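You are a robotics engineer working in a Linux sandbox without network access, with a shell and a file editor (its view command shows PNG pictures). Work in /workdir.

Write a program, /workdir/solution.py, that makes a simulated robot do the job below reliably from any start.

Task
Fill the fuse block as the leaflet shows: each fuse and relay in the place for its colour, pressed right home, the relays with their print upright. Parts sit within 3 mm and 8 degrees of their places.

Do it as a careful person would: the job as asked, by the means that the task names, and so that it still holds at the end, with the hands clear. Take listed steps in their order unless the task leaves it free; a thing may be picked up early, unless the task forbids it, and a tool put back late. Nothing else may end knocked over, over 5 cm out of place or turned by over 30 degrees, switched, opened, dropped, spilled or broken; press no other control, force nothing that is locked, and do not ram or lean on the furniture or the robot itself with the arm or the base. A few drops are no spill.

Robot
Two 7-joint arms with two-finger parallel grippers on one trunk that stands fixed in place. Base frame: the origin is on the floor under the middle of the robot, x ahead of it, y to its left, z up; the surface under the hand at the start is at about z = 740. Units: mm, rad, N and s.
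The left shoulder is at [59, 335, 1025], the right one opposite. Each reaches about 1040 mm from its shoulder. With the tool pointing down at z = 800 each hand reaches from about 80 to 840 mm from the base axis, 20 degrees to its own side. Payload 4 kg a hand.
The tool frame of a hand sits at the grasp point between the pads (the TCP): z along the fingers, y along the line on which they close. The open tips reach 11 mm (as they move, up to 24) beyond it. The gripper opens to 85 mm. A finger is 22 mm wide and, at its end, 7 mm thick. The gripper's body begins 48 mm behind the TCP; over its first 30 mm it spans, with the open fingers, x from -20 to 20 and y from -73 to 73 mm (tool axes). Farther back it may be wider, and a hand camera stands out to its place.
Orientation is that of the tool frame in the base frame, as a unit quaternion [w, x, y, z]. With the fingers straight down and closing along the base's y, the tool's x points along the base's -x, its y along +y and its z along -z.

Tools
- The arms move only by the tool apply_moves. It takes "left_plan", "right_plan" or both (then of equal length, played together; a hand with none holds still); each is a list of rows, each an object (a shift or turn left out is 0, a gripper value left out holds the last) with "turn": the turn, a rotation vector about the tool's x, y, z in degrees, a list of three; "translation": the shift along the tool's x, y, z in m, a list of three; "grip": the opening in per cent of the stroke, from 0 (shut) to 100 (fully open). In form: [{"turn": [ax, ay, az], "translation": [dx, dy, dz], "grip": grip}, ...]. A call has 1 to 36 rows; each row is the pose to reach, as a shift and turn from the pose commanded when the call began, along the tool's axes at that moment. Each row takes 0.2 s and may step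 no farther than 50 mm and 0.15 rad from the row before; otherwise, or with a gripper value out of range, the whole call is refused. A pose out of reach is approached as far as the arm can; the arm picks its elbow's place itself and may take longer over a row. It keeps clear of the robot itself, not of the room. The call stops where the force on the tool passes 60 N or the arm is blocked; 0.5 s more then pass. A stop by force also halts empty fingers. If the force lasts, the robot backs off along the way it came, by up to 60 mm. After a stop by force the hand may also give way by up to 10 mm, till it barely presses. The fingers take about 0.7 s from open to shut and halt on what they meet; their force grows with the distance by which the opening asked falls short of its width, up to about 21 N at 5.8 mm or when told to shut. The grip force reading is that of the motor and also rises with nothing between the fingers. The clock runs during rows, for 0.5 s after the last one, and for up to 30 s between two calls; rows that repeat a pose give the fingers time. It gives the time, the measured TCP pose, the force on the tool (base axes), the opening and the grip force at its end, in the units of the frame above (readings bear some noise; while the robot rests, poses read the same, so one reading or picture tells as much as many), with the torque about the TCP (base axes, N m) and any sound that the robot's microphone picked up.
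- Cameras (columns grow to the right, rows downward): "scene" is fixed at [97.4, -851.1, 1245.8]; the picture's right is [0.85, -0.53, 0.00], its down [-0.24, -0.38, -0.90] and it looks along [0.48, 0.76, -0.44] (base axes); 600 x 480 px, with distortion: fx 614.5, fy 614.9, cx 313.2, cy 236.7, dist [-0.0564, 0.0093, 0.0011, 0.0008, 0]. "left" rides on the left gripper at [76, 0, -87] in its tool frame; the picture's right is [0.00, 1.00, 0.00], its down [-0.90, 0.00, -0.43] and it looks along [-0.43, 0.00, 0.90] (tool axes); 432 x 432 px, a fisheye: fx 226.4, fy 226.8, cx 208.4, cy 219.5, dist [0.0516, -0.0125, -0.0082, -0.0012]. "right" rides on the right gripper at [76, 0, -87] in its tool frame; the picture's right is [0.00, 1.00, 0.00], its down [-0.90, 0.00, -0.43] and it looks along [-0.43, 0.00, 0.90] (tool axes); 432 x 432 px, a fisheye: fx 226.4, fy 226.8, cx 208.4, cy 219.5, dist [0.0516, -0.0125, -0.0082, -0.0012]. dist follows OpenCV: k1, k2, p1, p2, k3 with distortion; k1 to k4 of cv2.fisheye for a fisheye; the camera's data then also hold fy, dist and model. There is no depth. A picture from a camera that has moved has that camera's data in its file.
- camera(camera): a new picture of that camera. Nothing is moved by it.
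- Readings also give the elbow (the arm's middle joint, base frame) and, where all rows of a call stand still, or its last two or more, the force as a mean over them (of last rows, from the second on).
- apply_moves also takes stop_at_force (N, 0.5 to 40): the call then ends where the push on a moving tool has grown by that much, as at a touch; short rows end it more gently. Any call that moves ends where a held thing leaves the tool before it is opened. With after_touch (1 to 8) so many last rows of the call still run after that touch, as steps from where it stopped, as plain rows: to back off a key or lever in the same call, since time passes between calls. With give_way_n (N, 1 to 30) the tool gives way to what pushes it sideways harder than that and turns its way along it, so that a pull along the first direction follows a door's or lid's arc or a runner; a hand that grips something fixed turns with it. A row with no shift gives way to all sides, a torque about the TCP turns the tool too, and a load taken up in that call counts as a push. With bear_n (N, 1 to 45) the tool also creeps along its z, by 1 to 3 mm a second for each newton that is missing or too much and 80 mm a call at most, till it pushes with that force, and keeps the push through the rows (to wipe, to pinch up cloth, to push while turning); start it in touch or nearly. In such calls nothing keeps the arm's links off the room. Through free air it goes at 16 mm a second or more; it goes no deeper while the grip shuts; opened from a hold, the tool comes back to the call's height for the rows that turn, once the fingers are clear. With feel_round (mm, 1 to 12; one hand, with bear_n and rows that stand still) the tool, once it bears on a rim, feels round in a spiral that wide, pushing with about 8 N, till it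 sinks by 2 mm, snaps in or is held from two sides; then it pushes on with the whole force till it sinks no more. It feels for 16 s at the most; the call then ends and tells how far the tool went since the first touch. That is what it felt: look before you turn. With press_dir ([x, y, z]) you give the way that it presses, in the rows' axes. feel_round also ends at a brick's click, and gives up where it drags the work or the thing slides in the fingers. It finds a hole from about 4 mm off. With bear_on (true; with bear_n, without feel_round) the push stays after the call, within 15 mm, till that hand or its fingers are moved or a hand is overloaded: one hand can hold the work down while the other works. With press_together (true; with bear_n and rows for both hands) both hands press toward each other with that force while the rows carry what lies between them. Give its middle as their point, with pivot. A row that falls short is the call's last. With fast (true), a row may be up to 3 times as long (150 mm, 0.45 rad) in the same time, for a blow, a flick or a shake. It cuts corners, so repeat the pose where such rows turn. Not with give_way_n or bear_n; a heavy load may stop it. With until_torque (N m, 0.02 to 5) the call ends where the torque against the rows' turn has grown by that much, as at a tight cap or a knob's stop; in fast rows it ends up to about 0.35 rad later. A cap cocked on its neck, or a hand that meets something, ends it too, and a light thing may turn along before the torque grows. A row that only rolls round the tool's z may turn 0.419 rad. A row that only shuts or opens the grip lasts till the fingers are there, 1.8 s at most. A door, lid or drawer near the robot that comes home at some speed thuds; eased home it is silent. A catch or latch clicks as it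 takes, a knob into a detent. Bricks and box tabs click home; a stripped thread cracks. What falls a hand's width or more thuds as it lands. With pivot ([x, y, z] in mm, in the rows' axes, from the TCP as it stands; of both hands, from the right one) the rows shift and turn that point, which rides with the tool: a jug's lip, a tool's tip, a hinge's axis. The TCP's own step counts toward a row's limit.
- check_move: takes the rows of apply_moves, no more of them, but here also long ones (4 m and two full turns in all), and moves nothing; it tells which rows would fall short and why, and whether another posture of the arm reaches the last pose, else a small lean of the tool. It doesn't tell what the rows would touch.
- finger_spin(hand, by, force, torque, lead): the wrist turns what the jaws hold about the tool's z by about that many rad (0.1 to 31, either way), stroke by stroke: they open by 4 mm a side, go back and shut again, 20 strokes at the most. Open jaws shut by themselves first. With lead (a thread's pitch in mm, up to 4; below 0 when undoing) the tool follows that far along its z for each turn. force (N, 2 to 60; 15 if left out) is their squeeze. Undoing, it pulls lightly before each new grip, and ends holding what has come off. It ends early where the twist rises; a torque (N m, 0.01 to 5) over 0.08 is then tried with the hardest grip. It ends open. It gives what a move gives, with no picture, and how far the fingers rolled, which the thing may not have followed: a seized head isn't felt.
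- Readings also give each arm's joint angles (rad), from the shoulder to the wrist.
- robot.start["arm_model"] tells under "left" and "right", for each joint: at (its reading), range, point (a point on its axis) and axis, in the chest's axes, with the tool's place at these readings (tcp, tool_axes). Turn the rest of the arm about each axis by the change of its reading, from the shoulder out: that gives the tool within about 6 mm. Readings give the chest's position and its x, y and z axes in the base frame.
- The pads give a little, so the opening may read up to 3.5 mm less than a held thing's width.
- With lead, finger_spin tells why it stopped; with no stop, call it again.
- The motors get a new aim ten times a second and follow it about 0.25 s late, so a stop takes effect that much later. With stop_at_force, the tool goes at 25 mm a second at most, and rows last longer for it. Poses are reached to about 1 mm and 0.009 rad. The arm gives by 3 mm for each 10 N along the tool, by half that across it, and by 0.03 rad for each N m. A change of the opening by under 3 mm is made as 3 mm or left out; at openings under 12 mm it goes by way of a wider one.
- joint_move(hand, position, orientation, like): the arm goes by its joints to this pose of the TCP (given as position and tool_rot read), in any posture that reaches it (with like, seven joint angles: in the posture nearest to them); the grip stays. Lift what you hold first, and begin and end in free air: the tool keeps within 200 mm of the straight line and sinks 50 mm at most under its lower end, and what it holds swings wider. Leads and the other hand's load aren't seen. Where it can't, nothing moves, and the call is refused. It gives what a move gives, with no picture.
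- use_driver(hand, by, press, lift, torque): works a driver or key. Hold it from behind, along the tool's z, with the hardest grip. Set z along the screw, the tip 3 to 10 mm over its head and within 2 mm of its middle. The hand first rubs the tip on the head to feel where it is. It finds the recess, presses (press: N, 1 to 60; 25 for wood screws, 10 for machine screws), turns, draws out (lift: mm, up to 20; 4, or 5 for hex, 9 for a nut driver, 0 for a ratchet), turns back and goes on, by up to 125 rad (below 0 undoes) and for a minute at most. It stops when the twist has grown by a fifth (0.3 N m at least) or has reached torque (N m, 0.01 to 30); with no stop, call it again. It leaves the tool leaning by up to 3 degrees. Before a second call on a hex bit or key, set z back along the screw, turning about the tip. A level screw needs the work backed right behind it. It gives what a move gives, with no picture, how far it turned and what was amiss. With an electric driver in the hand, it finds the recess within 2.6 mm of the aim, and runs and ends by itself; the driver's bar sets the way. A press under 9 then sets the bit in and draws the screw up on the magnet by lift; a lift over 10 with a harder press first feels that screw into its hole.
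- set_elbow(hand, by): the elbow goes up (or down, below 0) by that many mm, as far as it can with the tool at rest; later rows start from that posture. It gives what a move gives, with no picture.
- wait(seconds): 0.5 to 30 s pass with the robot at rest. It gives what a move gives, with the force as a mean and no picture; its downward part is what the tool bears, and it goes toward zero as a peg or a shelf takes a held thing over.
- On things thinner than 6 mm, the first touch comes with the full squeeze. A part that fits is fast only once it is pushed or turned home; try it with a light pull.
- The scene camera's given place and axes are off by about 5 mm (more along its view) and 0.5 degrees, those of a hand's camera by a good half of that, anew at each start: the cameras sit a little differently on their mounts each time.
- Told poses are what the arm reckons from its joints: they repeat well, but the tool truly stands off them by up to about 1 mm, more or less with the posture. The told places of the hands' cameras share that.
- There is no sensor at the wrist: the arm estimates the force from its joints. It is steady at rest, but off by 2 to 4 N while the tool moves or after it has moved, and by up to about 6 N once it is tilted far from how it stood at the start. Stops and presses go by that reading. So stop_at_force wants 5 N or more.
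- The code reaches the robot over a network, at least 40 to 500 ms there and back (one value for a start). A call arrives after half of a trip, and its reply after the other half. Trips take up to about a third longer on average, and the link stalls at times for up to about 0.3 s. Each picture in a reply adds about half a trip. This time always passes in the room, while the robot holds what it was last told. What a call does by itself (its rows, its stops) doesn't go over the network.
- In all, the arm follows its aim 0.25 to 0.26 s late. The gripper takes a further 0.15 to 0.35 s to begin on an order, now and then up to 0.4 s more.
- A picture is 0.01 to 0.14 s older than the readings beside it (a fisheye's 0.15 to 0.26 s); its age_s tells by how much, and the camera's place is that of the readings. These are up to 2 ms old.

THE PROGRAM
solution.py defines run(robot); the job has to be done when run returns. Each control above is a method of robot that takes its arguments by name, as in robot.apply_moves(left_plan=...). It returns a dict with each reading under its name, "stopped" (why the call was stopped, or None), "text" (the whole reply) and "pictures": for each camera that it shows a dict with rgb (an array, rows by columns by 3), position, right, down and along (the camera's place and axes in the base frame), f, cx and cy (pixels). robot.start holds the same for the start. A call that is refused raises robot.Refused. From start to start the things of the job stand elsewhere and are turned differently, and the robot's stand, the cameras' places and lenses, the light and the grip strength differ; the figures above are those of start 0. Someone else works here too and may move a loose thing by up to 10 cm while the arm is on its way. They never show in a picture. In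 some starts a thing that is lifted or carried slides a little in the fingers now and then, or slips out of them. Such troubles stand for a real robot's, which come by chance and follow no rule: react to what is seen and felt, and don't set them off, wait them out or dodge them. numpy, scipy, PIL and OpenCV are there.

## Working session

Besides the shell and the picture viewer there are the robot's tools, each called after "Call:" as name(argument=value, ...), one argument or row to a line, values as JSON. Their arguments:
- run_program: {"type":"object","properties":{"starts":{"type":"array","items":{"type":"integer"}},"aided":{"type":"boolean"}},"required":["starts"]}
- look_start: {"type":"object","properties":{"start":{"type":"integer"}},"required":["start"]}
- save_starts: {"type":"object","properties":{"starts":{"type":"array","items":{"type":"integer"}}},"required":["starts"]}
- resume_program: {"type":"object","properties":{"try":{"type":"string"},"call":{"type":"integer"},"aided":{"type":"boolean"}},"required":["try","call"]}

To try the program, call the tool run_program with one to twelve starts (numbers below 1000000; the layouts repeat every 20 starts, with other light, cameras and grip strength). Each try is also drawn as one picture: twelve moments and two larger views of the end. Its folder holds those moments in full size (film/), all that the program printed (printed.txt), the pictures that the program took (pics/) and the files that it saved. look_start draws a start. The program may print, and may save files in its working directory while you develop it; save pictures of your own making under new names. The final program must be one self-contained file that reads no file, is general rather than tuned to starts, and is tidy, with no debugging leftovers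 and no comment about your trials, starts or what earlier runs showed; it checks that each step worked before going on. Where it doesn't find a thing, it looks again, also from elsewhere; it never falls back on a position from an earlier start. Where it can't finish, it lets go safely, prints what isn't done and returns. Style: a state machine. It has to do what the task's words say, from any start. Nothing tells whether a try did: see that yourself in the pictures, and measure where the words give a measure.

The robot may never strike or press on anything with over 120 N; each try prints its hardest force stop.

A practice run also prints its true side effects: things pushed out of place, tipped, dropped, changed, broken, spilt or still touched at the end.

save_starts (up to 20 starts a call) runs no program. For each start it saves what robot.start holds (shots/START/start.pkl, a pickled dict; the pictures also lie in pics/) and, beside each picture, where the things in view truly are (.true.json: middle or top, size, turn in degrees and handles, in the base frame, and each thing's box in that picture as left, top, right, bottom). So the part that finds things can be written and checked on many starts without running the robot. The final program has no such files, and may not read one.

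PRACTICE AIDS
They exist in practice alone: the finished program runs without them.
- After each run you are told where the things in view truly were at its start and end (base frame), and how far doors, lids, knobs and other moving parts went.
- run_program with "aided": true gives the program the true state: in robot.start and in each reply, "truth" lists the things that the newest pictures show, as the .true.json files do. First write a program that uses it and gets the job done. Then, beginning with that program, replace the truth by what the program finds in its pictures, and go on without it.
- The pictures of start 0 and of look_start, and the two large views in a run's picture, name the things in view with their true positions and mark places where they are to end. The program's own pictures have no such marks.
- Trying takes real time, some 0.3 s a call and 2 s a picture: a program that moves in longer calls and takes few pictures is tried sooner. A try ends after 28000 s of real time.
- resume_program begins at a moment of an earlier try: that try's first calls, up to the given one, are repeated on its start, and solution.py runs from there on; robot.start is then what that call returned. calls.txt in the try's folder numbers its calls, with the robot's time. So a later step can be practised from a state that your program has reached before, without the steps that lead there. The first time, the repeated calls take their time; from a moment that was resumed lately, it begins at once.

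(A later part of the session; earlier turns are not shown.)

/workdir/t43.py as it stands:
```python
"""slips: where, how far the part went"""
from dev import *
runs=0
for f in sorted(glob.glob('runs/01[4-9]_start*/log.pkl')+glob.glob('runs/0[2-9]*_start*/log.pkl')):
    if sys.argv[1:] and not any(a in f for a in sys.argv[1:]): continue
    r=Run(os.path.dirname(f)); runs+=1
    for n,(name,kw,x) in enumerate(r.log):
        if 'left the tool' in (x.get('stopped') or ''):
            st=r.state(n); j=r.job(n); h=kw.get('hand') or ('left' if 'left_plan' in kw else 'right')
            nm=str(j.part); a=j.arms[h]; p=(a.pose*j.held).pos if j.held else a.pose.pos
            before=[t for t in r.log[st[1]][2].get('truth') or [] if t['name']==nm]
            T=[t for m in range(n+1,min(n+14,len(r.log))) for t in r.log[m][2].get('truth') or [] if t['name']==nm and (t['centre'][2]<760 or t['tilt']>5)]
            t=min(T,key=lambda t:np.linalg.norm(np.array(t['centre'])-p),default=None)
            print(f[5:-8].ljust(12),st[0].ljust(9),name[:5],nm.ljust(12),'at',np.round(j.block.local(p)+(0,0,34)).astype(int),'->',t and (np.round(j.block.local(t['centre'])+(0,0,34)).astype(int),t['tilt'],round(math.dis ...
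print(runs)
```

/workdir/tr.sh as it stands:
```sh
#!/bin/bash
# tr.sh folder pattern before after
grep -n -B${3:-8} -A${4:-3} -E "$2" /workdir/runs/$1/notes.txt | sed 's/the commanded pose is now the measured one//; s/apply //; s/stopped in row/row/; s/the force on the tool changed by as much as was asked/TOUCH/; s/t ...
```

```bash
cd /workdir; for s in 34 25; do ./tr.sh 018_start$s 'passed its limit' 4 3 200; done; python3 t43.py 018; ./tr.sh 018_start25 '^hand_over' 2 32 150 | head -75 | sed 's/ F \[[^]]*\]//'
```

```text
399-   [331] l 2 t 714.0 p [496.1, 259.5, 812.7] F [-0.2, 0.6, 1.4] op 0.0 q [0.17, 0.62, 0.02, 1.84, -0.02, 0.68, -0.1] 
400-drag t714.0 n331 green s10 at [496.3 260.1 744.6] pins [-10.   1.  -1.] sc 2.33 drag left cost 14.8 op 0.0 h -3
401-   [332] l 12 stop_at_force t 717.1 p [496.0, 259.7, 774.9] F [-0.6, 1.1, 1.8] op 0.0 q [0.17, 0.7, 0.02, 1.87, -0.02, 0.58, -0.09] row 12 (left hand): TOUCH; 
402-   [333] l 3 stop_at_force t 718.2 p [496.4, 259.6, 775.0] F [-0.3, 0.6, 0.7] op 0.0 q [0.17, 0.7, 0.02, 1.87, -0.02, 0.58, -0.09] row 3 (left hand): TOUCH; 
403:   [334] l 34 bear_n t 720.5 p [482.4, 262.2, 774.9] F [-0.5, 0.4, 0.4] op 2.1 q [0.17, 0.67, 0.02, 1.93, -0.02, 0.52, -0.1] row 9 (left hand): the force on the tool passed its limit at 60 N (the 
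404-   [335] l 4 t 722.0 p [481.6, 261.1, 829.0] F [-0.2, 0.1, -1.1] op 0.0 q [0.18, 0.56, 0.02, 1.9, -0.01, 0.67, -0.1] 
405-choose t722.0 n335 
406-approach t722.0 n335 green s10 at [400.3 260.2 744.6] pins [-10.   1.  -1.] sc 2.33 drag left cost 12.2 op 0.0 h -3
4-   [3] joint r 0 t 12.5 p [420.6, -49.1, 914.0] F [-0.3, -0.6, 0.8] op 85.1 q [0.66, 0.48, -0.0, 1.68, 0.0, 0.98, -0.66] 
5-   [4] camera right
6-   [5] r 5 t 16.0 p [483.1, -99.2, 824.3] F [-1.8, -1.0, -0.2] op 0.0 q [0.51, 0.67, 0.01, 1.69, -0.0, 0.79, -0.5] 
7-   [6] r 12 stop_at_force t 18.4 p [483.1, -99.3, 798.0] F [0.8, -1.0, 2.6] op 0.0 q [0.51, 0.71, 0.01, 1.71, -0.0, 0.72, -0.5] row 9 (right hand): TOUCH; 
8:   [7] r 5 stop_at_force t 19.2 p [483.0, -98.7, 797.9] F [0.1, -0.6, 2.4] op 0.0 q [0.51, 0.71, 0.01, 1.71, -0.0, 0.72, -0.5] row 2 (right hand): the force on the tool passed its limit at 60 N (the
9-   [8] r 3 t 20.4 p [483.4, -99.2, 838.0] F [0.3, 0.9, -0.6] op 0.0 q [0.51, 0.64, 0.01, 1.68, -0.0, 0.82, -0.5] 
10-calibrate t20.4 n8 
11-   [9] r 5 t 22.0 p [423.1, -76.9, 843.7] F [0.3, -1.4, 1.1] op 85.1 q [0.61, 0.56, 0.01, 1.81, -0.01, 0.76, -0.61] 
018_start24  hand_over joint white relay  at [-121  -12   53] -> (array([-113,  -10,   14]), 90, 8)
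018_start24  hand_over apply yellow fuse  at [-113  186   43] -> (array([-171,  172,    6]), 93, 60)
018_start25  insert    joint grey relay   at [-114   20   69] -> (array([-114,   19,   19]), 0, 1)
4
106-   [98] r 1 t 155.0 p [505.7, -216.8, 773.3] op 27.9 q [0.23, 0.73, -0.03, 1.8, 0.04, 0.62, 1.23] 
107-   [99] r 3 t 156.1 p [505.7, -217.0, 798.9] op 27.9 q [0.24, 0.68, -0.01, 1.79, 0.01, 0.68, 1.25] 
108:hand_over t156.1 n99 grey s6 at [ 505.3 -223.   754.2] pins [ 1. 10.  0.] sc 1.77 held [-6.2 -0.  19. ] [57.  0.  0.]
109-   [100] r 2 t 157.1 p [505.2, -217.2, 810.7] op 27.9 q [0.23, 0.65, -0.02, 1.78, 0.01, 0.71, 1.25] 
110-   [101] joint r 0 t 168.2 p [505.5, -216.9, 811.5] op 27.9 q [0.27, 0.65, 0.04, 1.78, -0.04, 0.71, -2.31] 
111-   [102] r 19 t 172.7 p [363.2, -34.6, 815.0] op 27.9 q [-0.08, 0.71, -0.72, 2.2, -0.17, 0.12, -1.86] 
112-   [103] joint l 0 t 174.8 p [321.6, 320.9, 900.7] op 85.1 q [-0.46, 0.34, -0.0, 2.17, -0.48, 1.04, 0.82] 
113-   [104] joint l 0 t 177.4 p [363.8, 170.5, 911.9] op 85.1 q [-0.36, 0.61, -0.02, 2.27, -1.09, 1.15, 1.29] 
114-   [105] l 5 t 178.9 p [363.3, 45.8, 839.7] op 42.5 q [-0.09, 0.84, -0.19, 2.33, -1.62, 0.91, 1.6] 
115-   [106] camera left
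116-   [107] camera right
117-   [108] l 2 t 180.4 p [363.9, 18.4, 824.9] op 42.5 q [-0.02, 0.9, -0.21, 2.3, -1.72, 0.89, 1.65] 
118-   [109] l 7 stop_at_force t 182.4 p [363.3, -3.2, 811.7] op 42.5 q [0.04, 0.94, -0.23, 2.29, -1.81, 0.88, 1.7] 
119-   [110] l 1 t 184.3 p [363.8, -3.4, 812.1] op 27.9 q [0.03, 0.94, -0.23, 2.28, -1.81, 0.89, 1.7] 
120-   [111] r 1 t 185.4 p [363.4, -34.4, 815.7] op 36.7 q [-0.08, 0.71, -0.72, 2.2, -0.17, 0.12, -1.86] 
121-   [112] r 3 t 186.6 p [362.7, -52.1, 845.6] op 36.7 q [-0.18, 0.63, -0.78, 2.21, -0.19, 0.22, -1.84] 
122-inspect t186.6 n112 grey s6 at [ 505.3 -223.   754.2] pins [ 1. 10.  0.] sc 1.77 held [ 0.5  0.  18.9] [ 0. -0. 57.]
123-   [113] camera right
124-   [114] r 3 t 187.9 p [363.0, -74.2, 803.8] op 36.7 q [-0.21, 0.74, -0.74, 2.26, -0.15, 0.09, -1.77] 
125-   [115] camera right
126-rolls [108.  98. 139.  83.]
127-insert t187.9 n115 grey s6 at [ 505.3 -223.   754.2] pins [ 1. 10.  0.] sc 1.77 held [ 0.5  0.  18.9] [ 0. -0. 57.]
128-   [116] r 12 t 191.3 p [346.5, -429.9, 884.3] op 36.7 q [-1.37, 0.69, -0.95, 1.99, 0.1, 0.97, -1.17] 
129-   [117] l 11 t 194.7 p [366.5, -3.1, 822.9] op 27.9 q [1.24, 0.68, 0.62, 1.81, -0.53, 0.82, -0.34] 
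130-   [118] l 2 t 195.7 p [365.8, -3.2, 830.7] op 27.9 q [1.24, 0.67, 0.63, 1.81, -0.52, 0.84, -0.35] 
131-   [119] joint l 0 t 203.9 p [365.5, -2.8, 830.4] op 27.9 q [0.79, 0.61, -0.05, 1.79, 0.04, 0.74, 2.24] 
132-   [120] l 11 t 206.7 p [449.1, -129.8, 828.2] op 27.9 q [0.84, 0.89, -0.05, 1.19, 0.04, 1.06, 2.25] 
133-   [121] l 2 t 207.6 p [449.4, -130.1, 821.7] op 27.9 q [0.84, 0.9, -0.05, 1.19, 0.04, 1.05, 2.25] 
134-   [122] l 7 bear_n t 211.6 p [449.3, -129.4, 804.5] op 27.9 q [0.84, 0.92, -0.05, 1.2, 0.06, 1.02, 2.24] row 7 (left hand): it 
135-   [123] l 1 t 212.8 p [449.2, -129.4, 804.4] op 36.7 q [0.84, 0.92, -0.05, 1.2, 0.06, 1.02, 2.24] 
136-   [124] l 4 t 214.2 p [449.4, -129.9, 859.7] op 36.7 q [0.84, 0.86, -0.07, 1.15, 0.07, 1.14, 2.23] 
137-verify t214.2 n124 grey s6 at [ 505.3 -223.   754.2] pins [ 1. 10.  0.] sc 1.77
138-   [125] camera left
139-seated 6 1.13
140-choose t214.2 n125 
--
152-   [135] r 1 t 250.5 p [449.6, -420.8, 773.8] op 27.9 q [-0.26, 0.65, -0.04, 2.01, 0.04, 0.49, 2.55] 
153-   [136] r 3 t 251.7 p [450.1, -420.7, 798.5] op 27.9 q [-0.27, 0.59, -0.05, 1.99, 0.05, 0.56, 2.55] 
154:hand_over t251.7 n136 grey s12 at [ 454.1 -424.9  754.2] pins [-7.  7.  0.] sc 1.65 held [-6.1  0.  19.1] [57. -0.  0.]
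155-   [137] r 2 t 252.7 p [450.0, -420.5, 811.3] op 27.9 q [-0.27, 0.56, -0.05, 1.98, 0.05, 0.6, 2.55] 
156-   [138] joint r 0 t 267.5 p [449.9, -420.7, 811.3] op 27.9 q [-0.23, 0.56, 0.01, 1.98, -0.01, 0.59, -2.34] 
157-   [139] r 27 t 273.5 p [363.3, -34.2, 815.2] op 27.9 q [-0.1, 0.72, -0.74, 2.2, 0.01, 0.12, -2.03] 
158-   [140] joint l 0 t 279.5 p [356.5, 280.1, 907.2] op 36.7 q [-0.24, 0.38, 0.02, 2.05, -0.48, 1.08, -0.96] 
159-   [141] joint l 0 t 286.7 p [364.4, 170.8, 912.4] op 36.7 q [-0.36, 0.61, -0.02, 2.26, -1.09, 1.15, 1.29] 
160-   [142] l 5 t 288.3 p [362.7, 45.6, 839.8] op 41.6 q [-0.09, 0.84, -0.19, 2.33, -1.62, 0.91, 1.6] 
161-   [143] camera left
162-   [144] camera right
163-   [145] l 2 t 289.7 p [363.1, 19.0, 824.9] op 41.6 q [-0.02, 0.9, -0.21, 2.31, -1.74, 0.89, 1.66] 
164-   [146] l 7 stop_at_force t 291.7 p [362.6, -3.2, 812.8] op 41.6 q [0.04, 0.94, -0.23, 2.29, -1.83, 0.89, 1.71] 
165-   [147] l 1 t 293.4 p [362.7, -2.8, 812.6] op 27.9 q [0.04, 0.94, -0.23, 2.29, -1.83, 0.88, 1.71] 
166-   [148] r 1 t 294.5 p [363.1, -34.5, 816.3] op 36.7 q [-0.1, 0.72, -0.75, 2.2, 0.01, 0.12, -2.03] 
167-   [149] r 3 t 295.7 p [362.8, -52.0, 846.0] op 36.7 q [-0.22, 0.66, -0.85, 2.2, 0.06, 0.22, -2.08] 
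168-inspect t295.7 n149 grey s12 at [ 454.1 -424.9  754.2] pins [-7.  7.  0.] sc 1.65 held [ 0.7 -0.  19.1] [ 0.  0. 57.]
169-   [150] camera right
170-   [151] r 3 t 297.0 p [362.4, -73.8, 804.2] op 36.7 q [-0.23, 0.76, -0.77, 2.26, 0.1, 0.1, -2.01] 
171-   [152] camera right
172-rolls [106.  97. 138.  81.]
173-insert t297.0 n152 grey s12 at [ 454.1 -424.9  754.2] pins [-7.  7.  0.] sc 1.65 held [ 0.7  0.  19.1] [ 0.  0. 57.]
174-   [153] r 3 t 298.5 p [362.7, -74.7, 862.0] op 36.7 q [-0.34, 0.62, -0.91, 2.21, 0.03, 0.29, -2.02] 
175-   [154] joint r 0 t 301.7 p [360.7, -118.9, 879.3] op 36.7 q [0.35, 0.37, 0.01, 2.09, -0.5, 0.73, -1.51] 
176-   [155] joint r 0 t 302.8 p [358.5, -163.5, 880.0] op 36.7 q [0.23, 0.34, 0.03, 2.14, -0.51, 0.76, -1.38] 
177-   [156] joint r 0 t 304.4 p [355.2, -251.8, 882.6] op 36.7 q [-0.08, 0.33, 0.04, 2.17, -0.51, 0.84, -1.07] 
178-   [157] joint r 0 t 306.8 p [346.4, -430.3, 884.1] op 36.7 q [-0.72, 0.47, 0.01, 2.01, -0.45, 1.07, -0.54] 
179-   [158] l 11 t 310.2 p [365.7, -3.1, 823.2] op 27.9 q [1.24, 0.68, 0.62, 1.82, -0.53, 0.81, -0.34] 
180-   [159] l 2 t 311.2 p [365.8, -2.4, 831.3] op 27.9 q [1.24, 0.66, 0.63, 1.81, -0.51, 0.83, -0.35] 
181-   [160] joint l 0 t 318.7 p [364.6, 0.3, 828.6] op 0.0 q [0.86, 0.6, 0.05, 1.8, -0.04, 0.74, 2.2] stopped (left hand): the he
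182-TROUBLE the part has slipped out of the fingers
183-recover t318.7 n160 grey s12 at [ 454.1 -424.9  754.2] pins [-7.  7.  0.] sc 1.65 held [ 0.7  0.  19.1] [ 0.  0. 57.]
184-   [161] l 1 t 319.6 p [364.5, 0.3, 828.7] op 0.0 q [0.86, 0.6, 0.05, 1.8, -0.04, 0.74, 2.2] 
185-   [162] l 1 t 320.8 p [364.5, 0.3, 828.7] op 9.9 q [0.86, 0.6, 0.05, 1.8, -0.04, 0.74, 2.2] 
186-   [163] l 4 t 322.2 p [365.1, 0.5, 884.0] op 9.9 q [0.85, 0.51, 0.04, 1.74, -0.03, 0.89, 2.19] 
--
272-   [227] r 1 t 437.0 p [576.7, -301.9, 773.4] op 27.9 q [0.07, 0.81, 0.04, 1.59, -0.04, 0.74, -1.3] 
273-   [228] r 3 t 438.2 p [576.8, -302.2, 798.7] op 27.9 q [0.07, 0.77, 0.02, 1.58, -0.03, 0.8, -1.32] 
274:hand_over t438.2 n228 white s13 at [ 575.3 -296.2  754.2] pins [  3. -10.   0.] sc 1.79 held [-5.9 -0.  19. ] [57. -0. -0.]
```

```bash
cd /workdir && ls && wc -l src/*.py && cat src/p1_base.py
```

```text
__pycache__
ba0.py
build.sh
calib.pkl
dev.py
e.py
e1.py
e2.py
e3.py
e4.py
e5.py
ed.py
geo.py
lib0.py
mock.py
mont.py
pics
rec.py
runs
shots
solution.py
src
src_014
src_015
src_016
src_017
start0
t1.py
t10.py
t11.py
t12.py
t13.py
t14.py
t15.py
t16.py
t17.py
t18.py
t19.py
t2.py
t20.py
t21.py
t22.py
t23.py
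t24.py
t25.py
t26.py
t27.py
t28.py
t29.py
t3.py
t30.py
t31.py
t32.py
t33.py
t34.py
t35.py
t36.py
t37.py
t38.py
t39.py
t4.py
t40.py
t41.py
t42.py
t43.py
t5.py
t6.py
t7.py
t8.py
t9.py
tr.sh
truth.py
v
x1.py
x2.py
  530 src/p1_base.py
  135 src/p2_block.py
  443 src/p3_vision.py
   72 src/p4_leaflet.py
  143 src/p5_plan.py
  538 src/p6_job.py
 1861 total
"""Fill a fuse block as its leaflet shows, with two arms and their hand cameras.

Lengths are in mm, forces in N, angles in degrees (joint angles in rad).
"""
import collections
import functools
import itertools
import math
from typing import NamedTuple

import cv2
import numpy as np
from scipy import ndimage
from scipy.optimize import least_squares, linear_sum_assignment, minimize
from scipy.spatial.transform import Rotation

HANDS = ("left", "right")
OTHER = {"left": "right", "right": "left"}
SIDE = {"left": 1, "right": -1}
UP = np.array([0.0, 0.0, 1.0])
NOMINAL_TABLE = 740.0


class Trouble(Exception):
    """A step did not work out as planned."""


class Refusal(Trouble):
    """The robot would not make a move."""


# ------------------------------------------------------------------ geometry

def about(axis, degrees):
    """Rotation matrix about the x, y or z axis."""
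    c, s = math.cos(math.radians(degrees)), math.sin(math.radians(degrees))
    i, j = {"x": (1, 2), "y": (2, 0), "z": (0, 1)}[axis]
    rot = np.eye(3)
    rot[i, i], rot[i, j], rot[j, i], rot[j, j] = c, -s, s, c
    return rot


def from_rotvec(vector):
    return cv2.Rodrigues(np.asarray(vector, float))[0]


def to_rotvec(rot):
    return Rotation.from_matrix(rot).as_rotvec()


def turned_onto(vector, goal):
    """The least rotation that turns a vector into the goal's direction."""
    return Rotation.align_vectors(goal, vector)[0].as_matrix()


def heading(vector):
    return math.degrees(math.atan2(vector[1], vector[0]))


def wrap(degrees, period=360.0):
    return (degrees + period / 2) % period - period / 2


def level(degrees):
    """Level unit vector with this heading."""
    return about("z", degrees)[:, 0]


def downward(camera_heading):
    """Tool orientation with the fingers down and the camera standing out toward this heading."""
    return about("z", camera_heading) @ np.diag([1.0, -1.0, -1.0])


class Pose:
    """A place and an orientation; pose * other chains them, pose(points) carries points along."""

    def __init__(self, pos=(0, 0, 0), rot=None):
        self.pos = np.array(pos, float)
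        self.rot = np.eye(3) if rot is None else np.array(rot, float)

    def __call__(self, points):
        return np.asarray(points, float) @ self.rot.T + self.pos

    def __mul__(self, other):
        return Pose(self(other.pos), self.rot @ other.rot)

    def inverse(self):
        return Pose(-self.rot.T @ self.pos, self.rot.T)

    def local(self, points):
        return (np.asarray(points, float) - self.pos) @ self.rot

    def shifted(self, shift):
        return Pose(self.pos + shift, self.rot)

    def at_height(self, z):
        return Pose([self.pos[0], self.pos[1], z], self.rot)

    def nudged(self, step):
        """Moved along and turned about its own axes by six numbers (mm, degrees)."""
        return self * Pose(step[:3], from_rotvec(np.radians(step[3:])))


def turn_between(pose, other):
    return math.degrees(np.linalg.norm(to_rotvec(pose.rot.T @ other.rot)))


def corners(box):
    """The eight corners of a box given as ((x0, x1), (y0, y1), (z0, z1)); with more values, all their combinations."""
    return np.array(list(itertools.product(*box)), float)


def box_distance(points, box):
    """Distance of points from a box, below zero inside it."""
    box = np.asarray(box, float)
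    beyond = np.abs(points - box.mean(1)) - np.ptp(box, 1) / 2
    return np.linalg.norm(beyond.clip(0), axis=-1) + beyond.max(-1).clip(None, 0)


def surface_points(box, spacing):
    points = corners([np.linspace(low, high, math.ceil((high - low) / spacing) + 1) for low, high in box])
    return points[box_distance(points, box) > -0.01]


# ------------------------------------------------------------------ gripper

STROKE = 85.0
HAND_BOXES = [((-20, 20), (-45, 45), (-78, -48)), ((-45, 45), (-30, 30), (-330, -78)),
              ((-30, 30), (-45, 45), (-330, -78)), ((45, 108), (-28, 28), (-128, -62))]


def tip_reach(opening):
    """How far the fingertips reach beyond the TCP at this opening."""
    return math.sqrt(57.2 ** 2 - (opening / 2 - 5.3) ** 2) - 33.3


def finger_boxes(opening):
    """Pads, their backs and the links of both fingers, in the tool frame."""
    half, tip = opening / 2, tip_reach(opening)
    one = [((-11, 11), (half, half + 7.5), (tip - 38, tip)),
           ((-8, 8), (half, half + 14), (tip - 38, tip - 5)),
           ((-19, 19), (half - 1, half + 18), (tip - 50, tip - 38)),
           ((-14, 14), (half, half + 34), (tip - 56, tip - 38))]
    return one + [(x, (-y[1], -y[0]), z) for x, y, z in one]


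@functools.cache
def hand_points(opening):
    """Points on the hand's surface in the tool frame, closest together on the fingertips."""
    boxes = finger_boxes(opening) + HAND_BOXES
    fine, coarse = (np.vstack([surface_points(box, spacing) for box in some])
                    for some, spacing in ((boxes[:8], 4.0), (boxes, 20.0)))
    return np.vstack([fine[fine[:, 2] > tip_reach(opening) - 9.5], coarse])


# ------------------------------------------------------------------ pictures

class View:
    """A hand camera's picture, with the tool's pose and the camera's place on the tool."""

    def __init__(self, picture, arm):
        self.rgb = np.ascontiguousarray(picture["rgb"])
        self.focal = float(picture["f"]), float(picture.get("fy", picture["f"]))
        self.centre = float(picture["cx"]), float(picture["cy"])
        self.dist = [float(term) for term in picture["dist"]]
        axes = np.array([picture["right"], picture["down"], picture["along"]], float).T
        self.told = Pose(picture["position"], Rotation.from_matrix(axes).as_matrix())
        self.hand, self.tool, self.opening = arm.hand, arm.pose, arm.opening
        self.correct(arm.mount_error)

    def correct(self, mount_error):
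        """Take the camera's mounting error into account and mark what the gripper hides."""
        self.camera = self.told.nudged(mount_error)
        v, u = np.indices(self.rgb.shape[:2])
        self.clear = (np.hypot(u - self.centre[0], v - self.centre[1]) < 1.11 * self.focal[0]).astype(np.uint8)
        half, tip = self.opening / 2, tip_reach(self.opening)
        body = [((-20, 20), (-40, 40), (-75, -47))]
        for side in (-1, 1):
            body += [((-20, 20), sorted((side * near, side * far)), (-75, tip - depth))
                     for near, far, depth in ((half - 3, half + 40, 50), (min(half, 25) - 3, 75, 62))]
        self.cover(self.tool, finger_boxes(self.opening) + body)

    def silhouette(self, points):
        """Mask of the pixels within the outline of these points."""
        mask = np.zeros_like(self.clear)
        cv2.fillConvexPoly(mask, cv2.convexHull(np.round(self.project(points)).astype(np.int32)), 1)
        return cv2.dilate(mask, np.ones((5, 5), np.uint8)) > 0

    def cover(self, pose, boxes):
        """Mark what these boxes hide."""
        for box in boxes:
            self.clear[self.silhouette(pose(corners([(low, (low + high) / 2, high) for low, high in box])))] = 0

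    def through_lens(self, x, y, z):
        """Pixel columns and rows of points given in the camera's frame."""
        radius = np.sqrt(x * x + y * y) + 1e-9
        angle = np.minimum(np.arctan2(radius, z), 1.6)
        squared, (k1, k2, k3, k4) = angle * angle, self.dist
        scale = angle * (1 + squared * (k1 + squared * (k2 + squared * (k3 + squared * k4)))) / radius
        return x * scale * self.focal[0] + self.centre[0], y * scale * self.focal[1] + self.centre[1]

    def project(self, points, camera=None):
        """Pixel places of points given in the base frame."""
        return np.stack(self.through_lens(*np.moveaxis((camera or self.camera).local(points), -1, 0)), -1)

    def sample(self, points):
        """The colours at a grid of points, and whether the gripper leaves each in sight."""
        places = self.project(points).astype(np.float32)
        return cv2.remap(self.rgb, places, None, cv2.INTER_LINEAR), cv2.remap(self.clear, places, None, cv2.INTER_NEAREST) > 0


def plane_grid(pose, x_range, y_range, step):
    """Points of a pose's xy plane; rows run along its x, columns along its y."""
    x = np.arange(x_range[0], x_range[1] + step / 2, step)
    y = np.arange(y_range[0], y_range[1] + step / 2, step)
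    return pose.pos + x[:, None, None] * pose.rot[:, 0] + y[None, :, None] * pose.rot[:, 1]


# ------------------------------------------------------------------ arms

LEAST_STRETCH = 256.0
EASY_STRETCH = 700.0
FULL_STRETCH = 724.0
FARTHEST_ACROSS = 190.0
TALLEST_THING = 59.0
CARRY_ROOM = 10.0


class Ground:
    """How high things stand at each place on the table, with a margin around them.

    It is nowhere lower than a lying relay, since loose parts may have been moved.
    """

    def __init__(self, solids, table):
        heights = np.full((300, 500), table + 28, np.float32)
        for points in sorted((pose(corners(box)) for pose, box in solids), key=lambda points: points[:, 2].max()):
            cv2.fillConvexPoly(heights, cv2.convexHull(self._cells(points)), max(points[:, 2].max(), table + 28))
        self.heights = cv2.dilate(heights, np.ones((7, 7)))

    @staticmethod
    def _cells(points):
        return np.round(points[:, 1::-1] / 4 + (250, 0)).clip(0, (499, 299)).astype(np.int32)

    def room(self, points):
        """Least height of these points over the ground."""
        columns, rows = self._cells(points).T
        return (points[:, 2] - self.heights[rows, columns]).min()


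class Chain:
    """An arm's kinematics, used to choose postures with the elbow up and in line with the hand."""

    def __init__(self, model, chest):
        self.at = np.array(model["at"])
        self.limit = np.array(model["range"])
        self.points = chest(model["point"])
        self.axes = np.array(model["axis"]) @ chest.rot.T
        self.tool = chest * Pose(model["tcp"], Rotation.from_matrix(np.array(model["tool_axes"]).T).as_matrix())
        self.shoulder = self.points[1]
        self.wrist_length = np.linalg.norm(self.tool.pos - self.points[5])

    def forward(self, angles):
        """The tool's pose at these joint angles, and its Jacobian (mm and rad for each rad)."""
        carry, points, axes = Pose(), [], []
        for point, axis, turn in zip(self.points, self.axes, angles - self.at):
            points.append(carry(point))
            axes.append(carry.rot @ axis)
            rot = from_rotvec(axis * turn)
            carry = carry * Pose(point - rot @ point, rot)
        tool = carry * self.tool
        return tool, np.vstack([np.cross(axes, tool.pos - np.array(points)).T, np.array(axes).T])

    def wrist(self, pose):
        """The way from the shoulder to the wrist with the tool at this pose."""
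        return pose.pos - pose.rot[:, 2] * self.wrist_length - self.shoulder

    def stretch(self, pose):
        return np.linalg.norm(self.wrist(pose))

    def spans(self, pose):
        """Whether the pose is neither too near for the elbow nor too far."""
        return LEAST_STRETCH < self.stretch(pose) < FULL_STRETCH

    def within_reach(self, pose):
        """This pose, shifted level toward or away from the shoulder as far as is needed to reach it."""
        way = level(heading(self.wrist(pose))) * (1 if self.stretch(pose) < EASY_STRETCH else -1)
        return next(filter(self.spans, (pose.shifted(way * far) for far in range(0, 400, 5))), pose)

    def posture(self, pose, now):
        """Joint angles that reach the pose, clear of the joints' ends and near to now; None if none do."""
        swing = math.radians(heading(self.wrist(pose))) * np.sign(self.axes[0][2])
        margin = np.array([0.3, 0.3, 0.3, 0.1, 0.3, 0.2, 0.3])
        low, high = self.limit[:, 0] + margin, self.limit[:, 1] - margin
        weight = np.array([1, 1, 1, 300, 300, 300.0])
        best, best_cost = None, math.inf
        for forearm, roll in itertools.product((0.0, -1.3, 1.3), (-2.0, 0.0, 2.0)):
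            angles = np.array([swing, 0.7, 0.0, 1.5, forearm, 1.0, roll])
            for _ in range(25):
                tool, jacobian = self.forward(angles)
                miss = np.r_[pose.pos - tool.pos, to_rotvec(pose.rot @ tool.rot.T)] * weight
                excess = np.clip(angles, low, high) - angles
                rows = np.vstack([jacobian * weight[:, None], np.diag(60.0 * (excess != 0)),
                                  5 * np.eye(7)[2], 2 * np.eye(7)])
                step = np.linalg.lstsq(rows, np.r_[miss, 60 * excess, -5 * angles[2], np.zeros(7)], rcond=None)[0]
                angles = angles + step / max(1.0, np.abs(step).max() / 0.6)
                if np.abs(step).max() < 0.003:
                    break
            if np.linalg.norm(miss) < 4 and np.abs(excess).max() < 0.1 and angles[5] > 0:
                cost = 4 * abs(angles[2]) + abs(angles[4]) + 0.15 * np.abs(angles - now).sum()
                if cost < best_cost:
                    best, best_cost = angles, cost
            if best_cost < 1.2:
                break
        return best


class Arm:
    """One arm with its gripper and camera. It keeps track of the commanded pose, which rows start from."""

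    def __init__(self, robot, hand, readings):
        self.robot, self.hand, self.readings = robot, hand, readings
        chest = Pose(readings["chest position"], np.array(readings["chest axes"]).T)
        self.chain = Chain(readings["arm_model"][hand], chest)
        self.mount_error = np.zeros(6)
        self.table, self.front, self.middle = NOMINAL_TABLE, math.inf, 0.0
        self.aim = self.pose
        self.load = []

    @property
    def pose(self):
        w, x, y, z = self.readings[self.hand + "_tool_rot"]
        return Pose(self.readings[self.hand + "_position"], Rotation.from_quat([x, y, z, w]).as_matrix())

    @property
    def opening(self):
        return self.readings[self.hand + "_opening"]

    @property
    def squeeze(self):
        return self.readings[self.hand + "_finger_force"]

    @property
    def angles(self):
        return np.array(self.readings[self.hand + "_joint angles"])

    def reaches(self, pose):
        """Whether the pose and the air over it are in reach, and not so far across that the other arm is in the way."""
        return (self.chain.spans(pose) and self.chain.spans(pose.shifted(UP * 45))
                and (self.middle - pose.pos[1]) * SIDE[self.hand] < FARTHEST_ACROSS)

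    def _call(self, control, goal, **arguments):
        """Use a control of the robot that is to bring the tool to the goal, and return its reply."""
        try:
            reply = control(**arguments)
        except self.robot.Refused as refusal:
            raise Refusal(f"a move of the {self.hand} arm was refused: {refusal}") from refusal
        self.readings.update(reply)
        stopped = reply["stopped"] or ""
        if not stopped:
            self.aim = goal
        elif "measured" in stopped or turn_between(self.pose, goal) > 2:
            self.aim = self.pose
        else:
            self.aim = Pose(self.pose.pos, goal.rot)
        if "left the tool" in stopped:
            raise Trouble("the part has slipped out of the fingers")
        return reply

    def _unhindered(self, reply):
        if reply["stopped"]:
            raise Trouble(f"the {self.hand} arm was stopped: {reply['stopped']}")

    def _play(self, poses, opening=None, **options):
        """Send these poses as one call's rows and return the reply."""
        rows = []
        for pose in poses:
            step = self.aim.inverse() * pose
            rows.append({"translation": (step.pos / 1000).tolist(), "turn": np.degrees(to_rotvec(step.rot)).tolist()})
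            if opening is not None:
                rows[-1]["grip"] = float(np.clip(100 * opening / STROKE, 0, 100))
        return self._call(self.robot.apply_moves, poses[-1], **{self.hand + "_plan": rows}, **options)

    @staticmethod
    def _line(start, goal, step):
        turn = to_rotvec(start.rot.T @ goal.rot)
        count = math.ceil(max(np.linalg.norm(goal.pos - start.pos) / step, np.linalg.norm(turn) / 0.12) - 0.01)
        return [Pose(start.pos + (goal.pos - start.pos) * k / count, start.rot @ from_rotvec(turn * k / count))
                for k in range(1, count + 1)]

    def move(self, *goals, opening=None, step=40.0):
        """Go through free air, straight from goal to goal, and come to rest."""
        for _ in range(2):
            poses = [pose for start, goal in zip((self.aim, *goals), goals) for pose in self._line(start, goal, step)]
            poses.append(goals[-1])
            for first in range(0, len(poses), 36):
                self._unhindered(self._play(poses[first:first + 36], opening))
            miss = np.linalg.norm(self.pose.pos - goals[-1].pos)
            if miss > 2:
                self.aim = self.pose
            if miss < 4:
                return
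            goals = goals[-1:]
        raise Trouble(f"the {self.hand} arm fell short of its goal")

    def rise(self, by):
        self.move(self.aim.shifted(UP * by), step=25)

    def draw_back(self, by):
        """Go back along the fingers."""
        self.move(self.aim * Pose([0, 0, -by]), step=20)

    def touch(self, goal, force=8.0):
        """Go straight toward the goal till the force has grown by so much; tell whether it did."""
        poses = self._line(self.aim, goal, 4.0)
        return any(self._play(poses[first:first + 36], stop_at_force=force)["stopped"]
                   for first in range(0, len(poses), 36))

    def bear(self, force, toward=None, **options):
        """Push along the fingers with this force, standing still or sliding slowly toward a pose; return the reply."""
        poses = self._line(self.aim, toward, 3.0) if toward else []
        return self._play(poses + ([toward] * 2 if toward else [self.aim] * 7), bear_n=force, **options)

    def feel_down(self, goal):
        """The tool's height where the fingers meet something on their way to the goal; None if they meet nothing.

        The hand may spring back from a touch, so the lower of two counts.
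        """
        return min((self.pose.pos[2] for _ in range(2) if self.touch(goal, 6)), default=None)

    def grip(self, opening):
        """Drive the fingers to this opening and return the one that they reach."""
        self._play([self.aim], opening)
        return self.opening

    def posture(self, goal, near=None):
        like = self.chain.posture(goal, self.angles if near is None else near)
        if like is None:
            raise Trouble(f"the {self.hand} arm has no posture for {np.round(goal.pos)}")
        return like

    def outline(self, pose):
        """Points of the hand and its load, with the tool at this pose."""
        return pose(np.vstack([hand_points(0), hand_points(round(self.opening)), *self.load]))

    def headroom(self, pose):
        """How far over the tallest things on the table the hand is, with the tool at this pose."""
        return self.outline(pose)[:, 2].min() - self.table - TALLEST_THING

    def raised(self, pose):
        """This pose, raised into free air."""
        return self.chain.within_reach(pose.shifted(UP * max(0, 37 - self.headroom(pose))))

    def go(self, goal, opening=None):
        """Go to a pose by way of the free air over the things on the table and in front of the leaflet.

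        A shift is made in straight lines; a turn or a change of posture is made by the joints.
        """
        def way_out(pose):
            return [self.raised(pose), self.raised(pose.shifted([min(0, self.front - pose.pos[0]), 0, 0]))]

        leaving, coming = way_out(self.aim), way_out(goal)[::-1]
        if turn_between(self.aim, goal) > 20 or np.abs(self.posture(goal) - self.angles)[[2, 4, 6]].max() > 1.3:
            if np.linalg.norm(leaving[-1].pos - self.aim.pos) > 3:
                self.move(*leaving)
            self.travel(coming[0])
            leaving = []
        elif np.linalg.norm(goal.pos - self.aim.pos) < 20:
            leaving = coming = []
        if np.linalg.norm(self.aim.pos - goal.pos) > 0.5 or (opening is not None and abs(opening - self.opening) > 3):
            self.move(*leaving, *coming, goal, opening=opening)

    def _joint_way(self, like):
        """The poses that the tool passes when the joints go straight to these angles."""
        return [self.chain.forward(angles)[0] for angles in np.linspace(self.angles, like, 13)]

    def _by_joints(self, goal, like):
        x, y, z, w = Rotation.from_matrix(goal.rot).as_quat().tolist()
        self._unhindered(self._call(self.robot.joint_move, goal, hand=self.hand, position=goal.pos.tolist(),
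                                    orientation=[w, x, y, z], like=like.tolist()))

    def travel(self, goal, near=None, splits=3):
        """Go by the joints to a pose in free air; in shorter legs where the tool would sag or swing wide."""
        like = self.posture(goal, near)
        way = self._joint_way(like)
        places = np.array([pose.pos for pose in way])
        swing = places - np.linspace(places[0], places[-1], len(way))
        direct = (min(self.headroom(pose) for pose in way) > 15
                  and swing[:, 2].min() > -30 and np.linalg.norm(swing, axis=1).max() < 110
                  and places[:, 0].max() < max(self.front, *places[[0, -1], 0]) + 15)
        if direct or not splits:
            try:
                self._by_joints(goal, like)
                return
            except Refusal:
                if not splits:
                    raise
        halfway = Pose((places[0] + places[-1]) / 2 - UP * swing[:, 2].min() / 4, way[6].rot)
        self.travel(self.raised(halfway), (self.angles + like) / 2, splits - 1)
        self.travel(goal, like, splits - 1)

    def _skimming(self, ground, *goals):
        """Poses from here by way of the goals, each as low as the ground and a gentle slope allow."""
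        poses = [self.aim] + [pose for start, goal in zip((self.aim, *goals), goals) for pose in self._line(start, goal, 20)]
        least = np.array([pose.pos[2] - ground.room(self.outline(pose)) + CARRY_ROOM for pose in poses])
        apart = np.abs(np.subtract.outer(range(len(poses)), range(len(poses))))
        heights = (least - 10 * (apart - 1).clip(0)).max(1)
        return [self.chain.within_reach(pose.at_height(z)) for pose, z in zip(poses, heights)]

    def carry(self, goal, ground):
        """Bring the load to a pose low over the ground, so that it can't fall far.

        It crosses the table with the fingers down. A large turn is made first, away from the edge and the leaflet.
        """
        first, last = (Pose(pose.pos, turned_onto(pose.rot[:, 2], -UP) @ pose.rot) for pose in (self.aim, goal))
        first.pos[0] = np.clip(first.pos[0], self.front - 160, self.front)
        like = self.posture(last)
        if abs(like[6] - self.posture(first)[6]) > 0.8:
            self.move(*self._skimming(ground, first), step=24)
            swing = heading(self.chain.wrist(last)) - heading(self.chain.wrist(first))
            first = Pose(self.aim.pos, about("z", -swing) @ last.rot)
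            like = self.posture(first, like)
            lack = CARRY_ROOM - min(ground.room(self.outline(pose)) for pose in self._joint_way(like))
            if lack > 3:
                self.rise(lack)
            self._by_joints(Pose(self.aim.pos, first.rot), like)
        self.move(*self._skimming(ground, first, last, goal), goal, step=24)

    def look(self):
        return View(self.robot.camera(camera=self.hand)["pictures"][self.hand], self)
```

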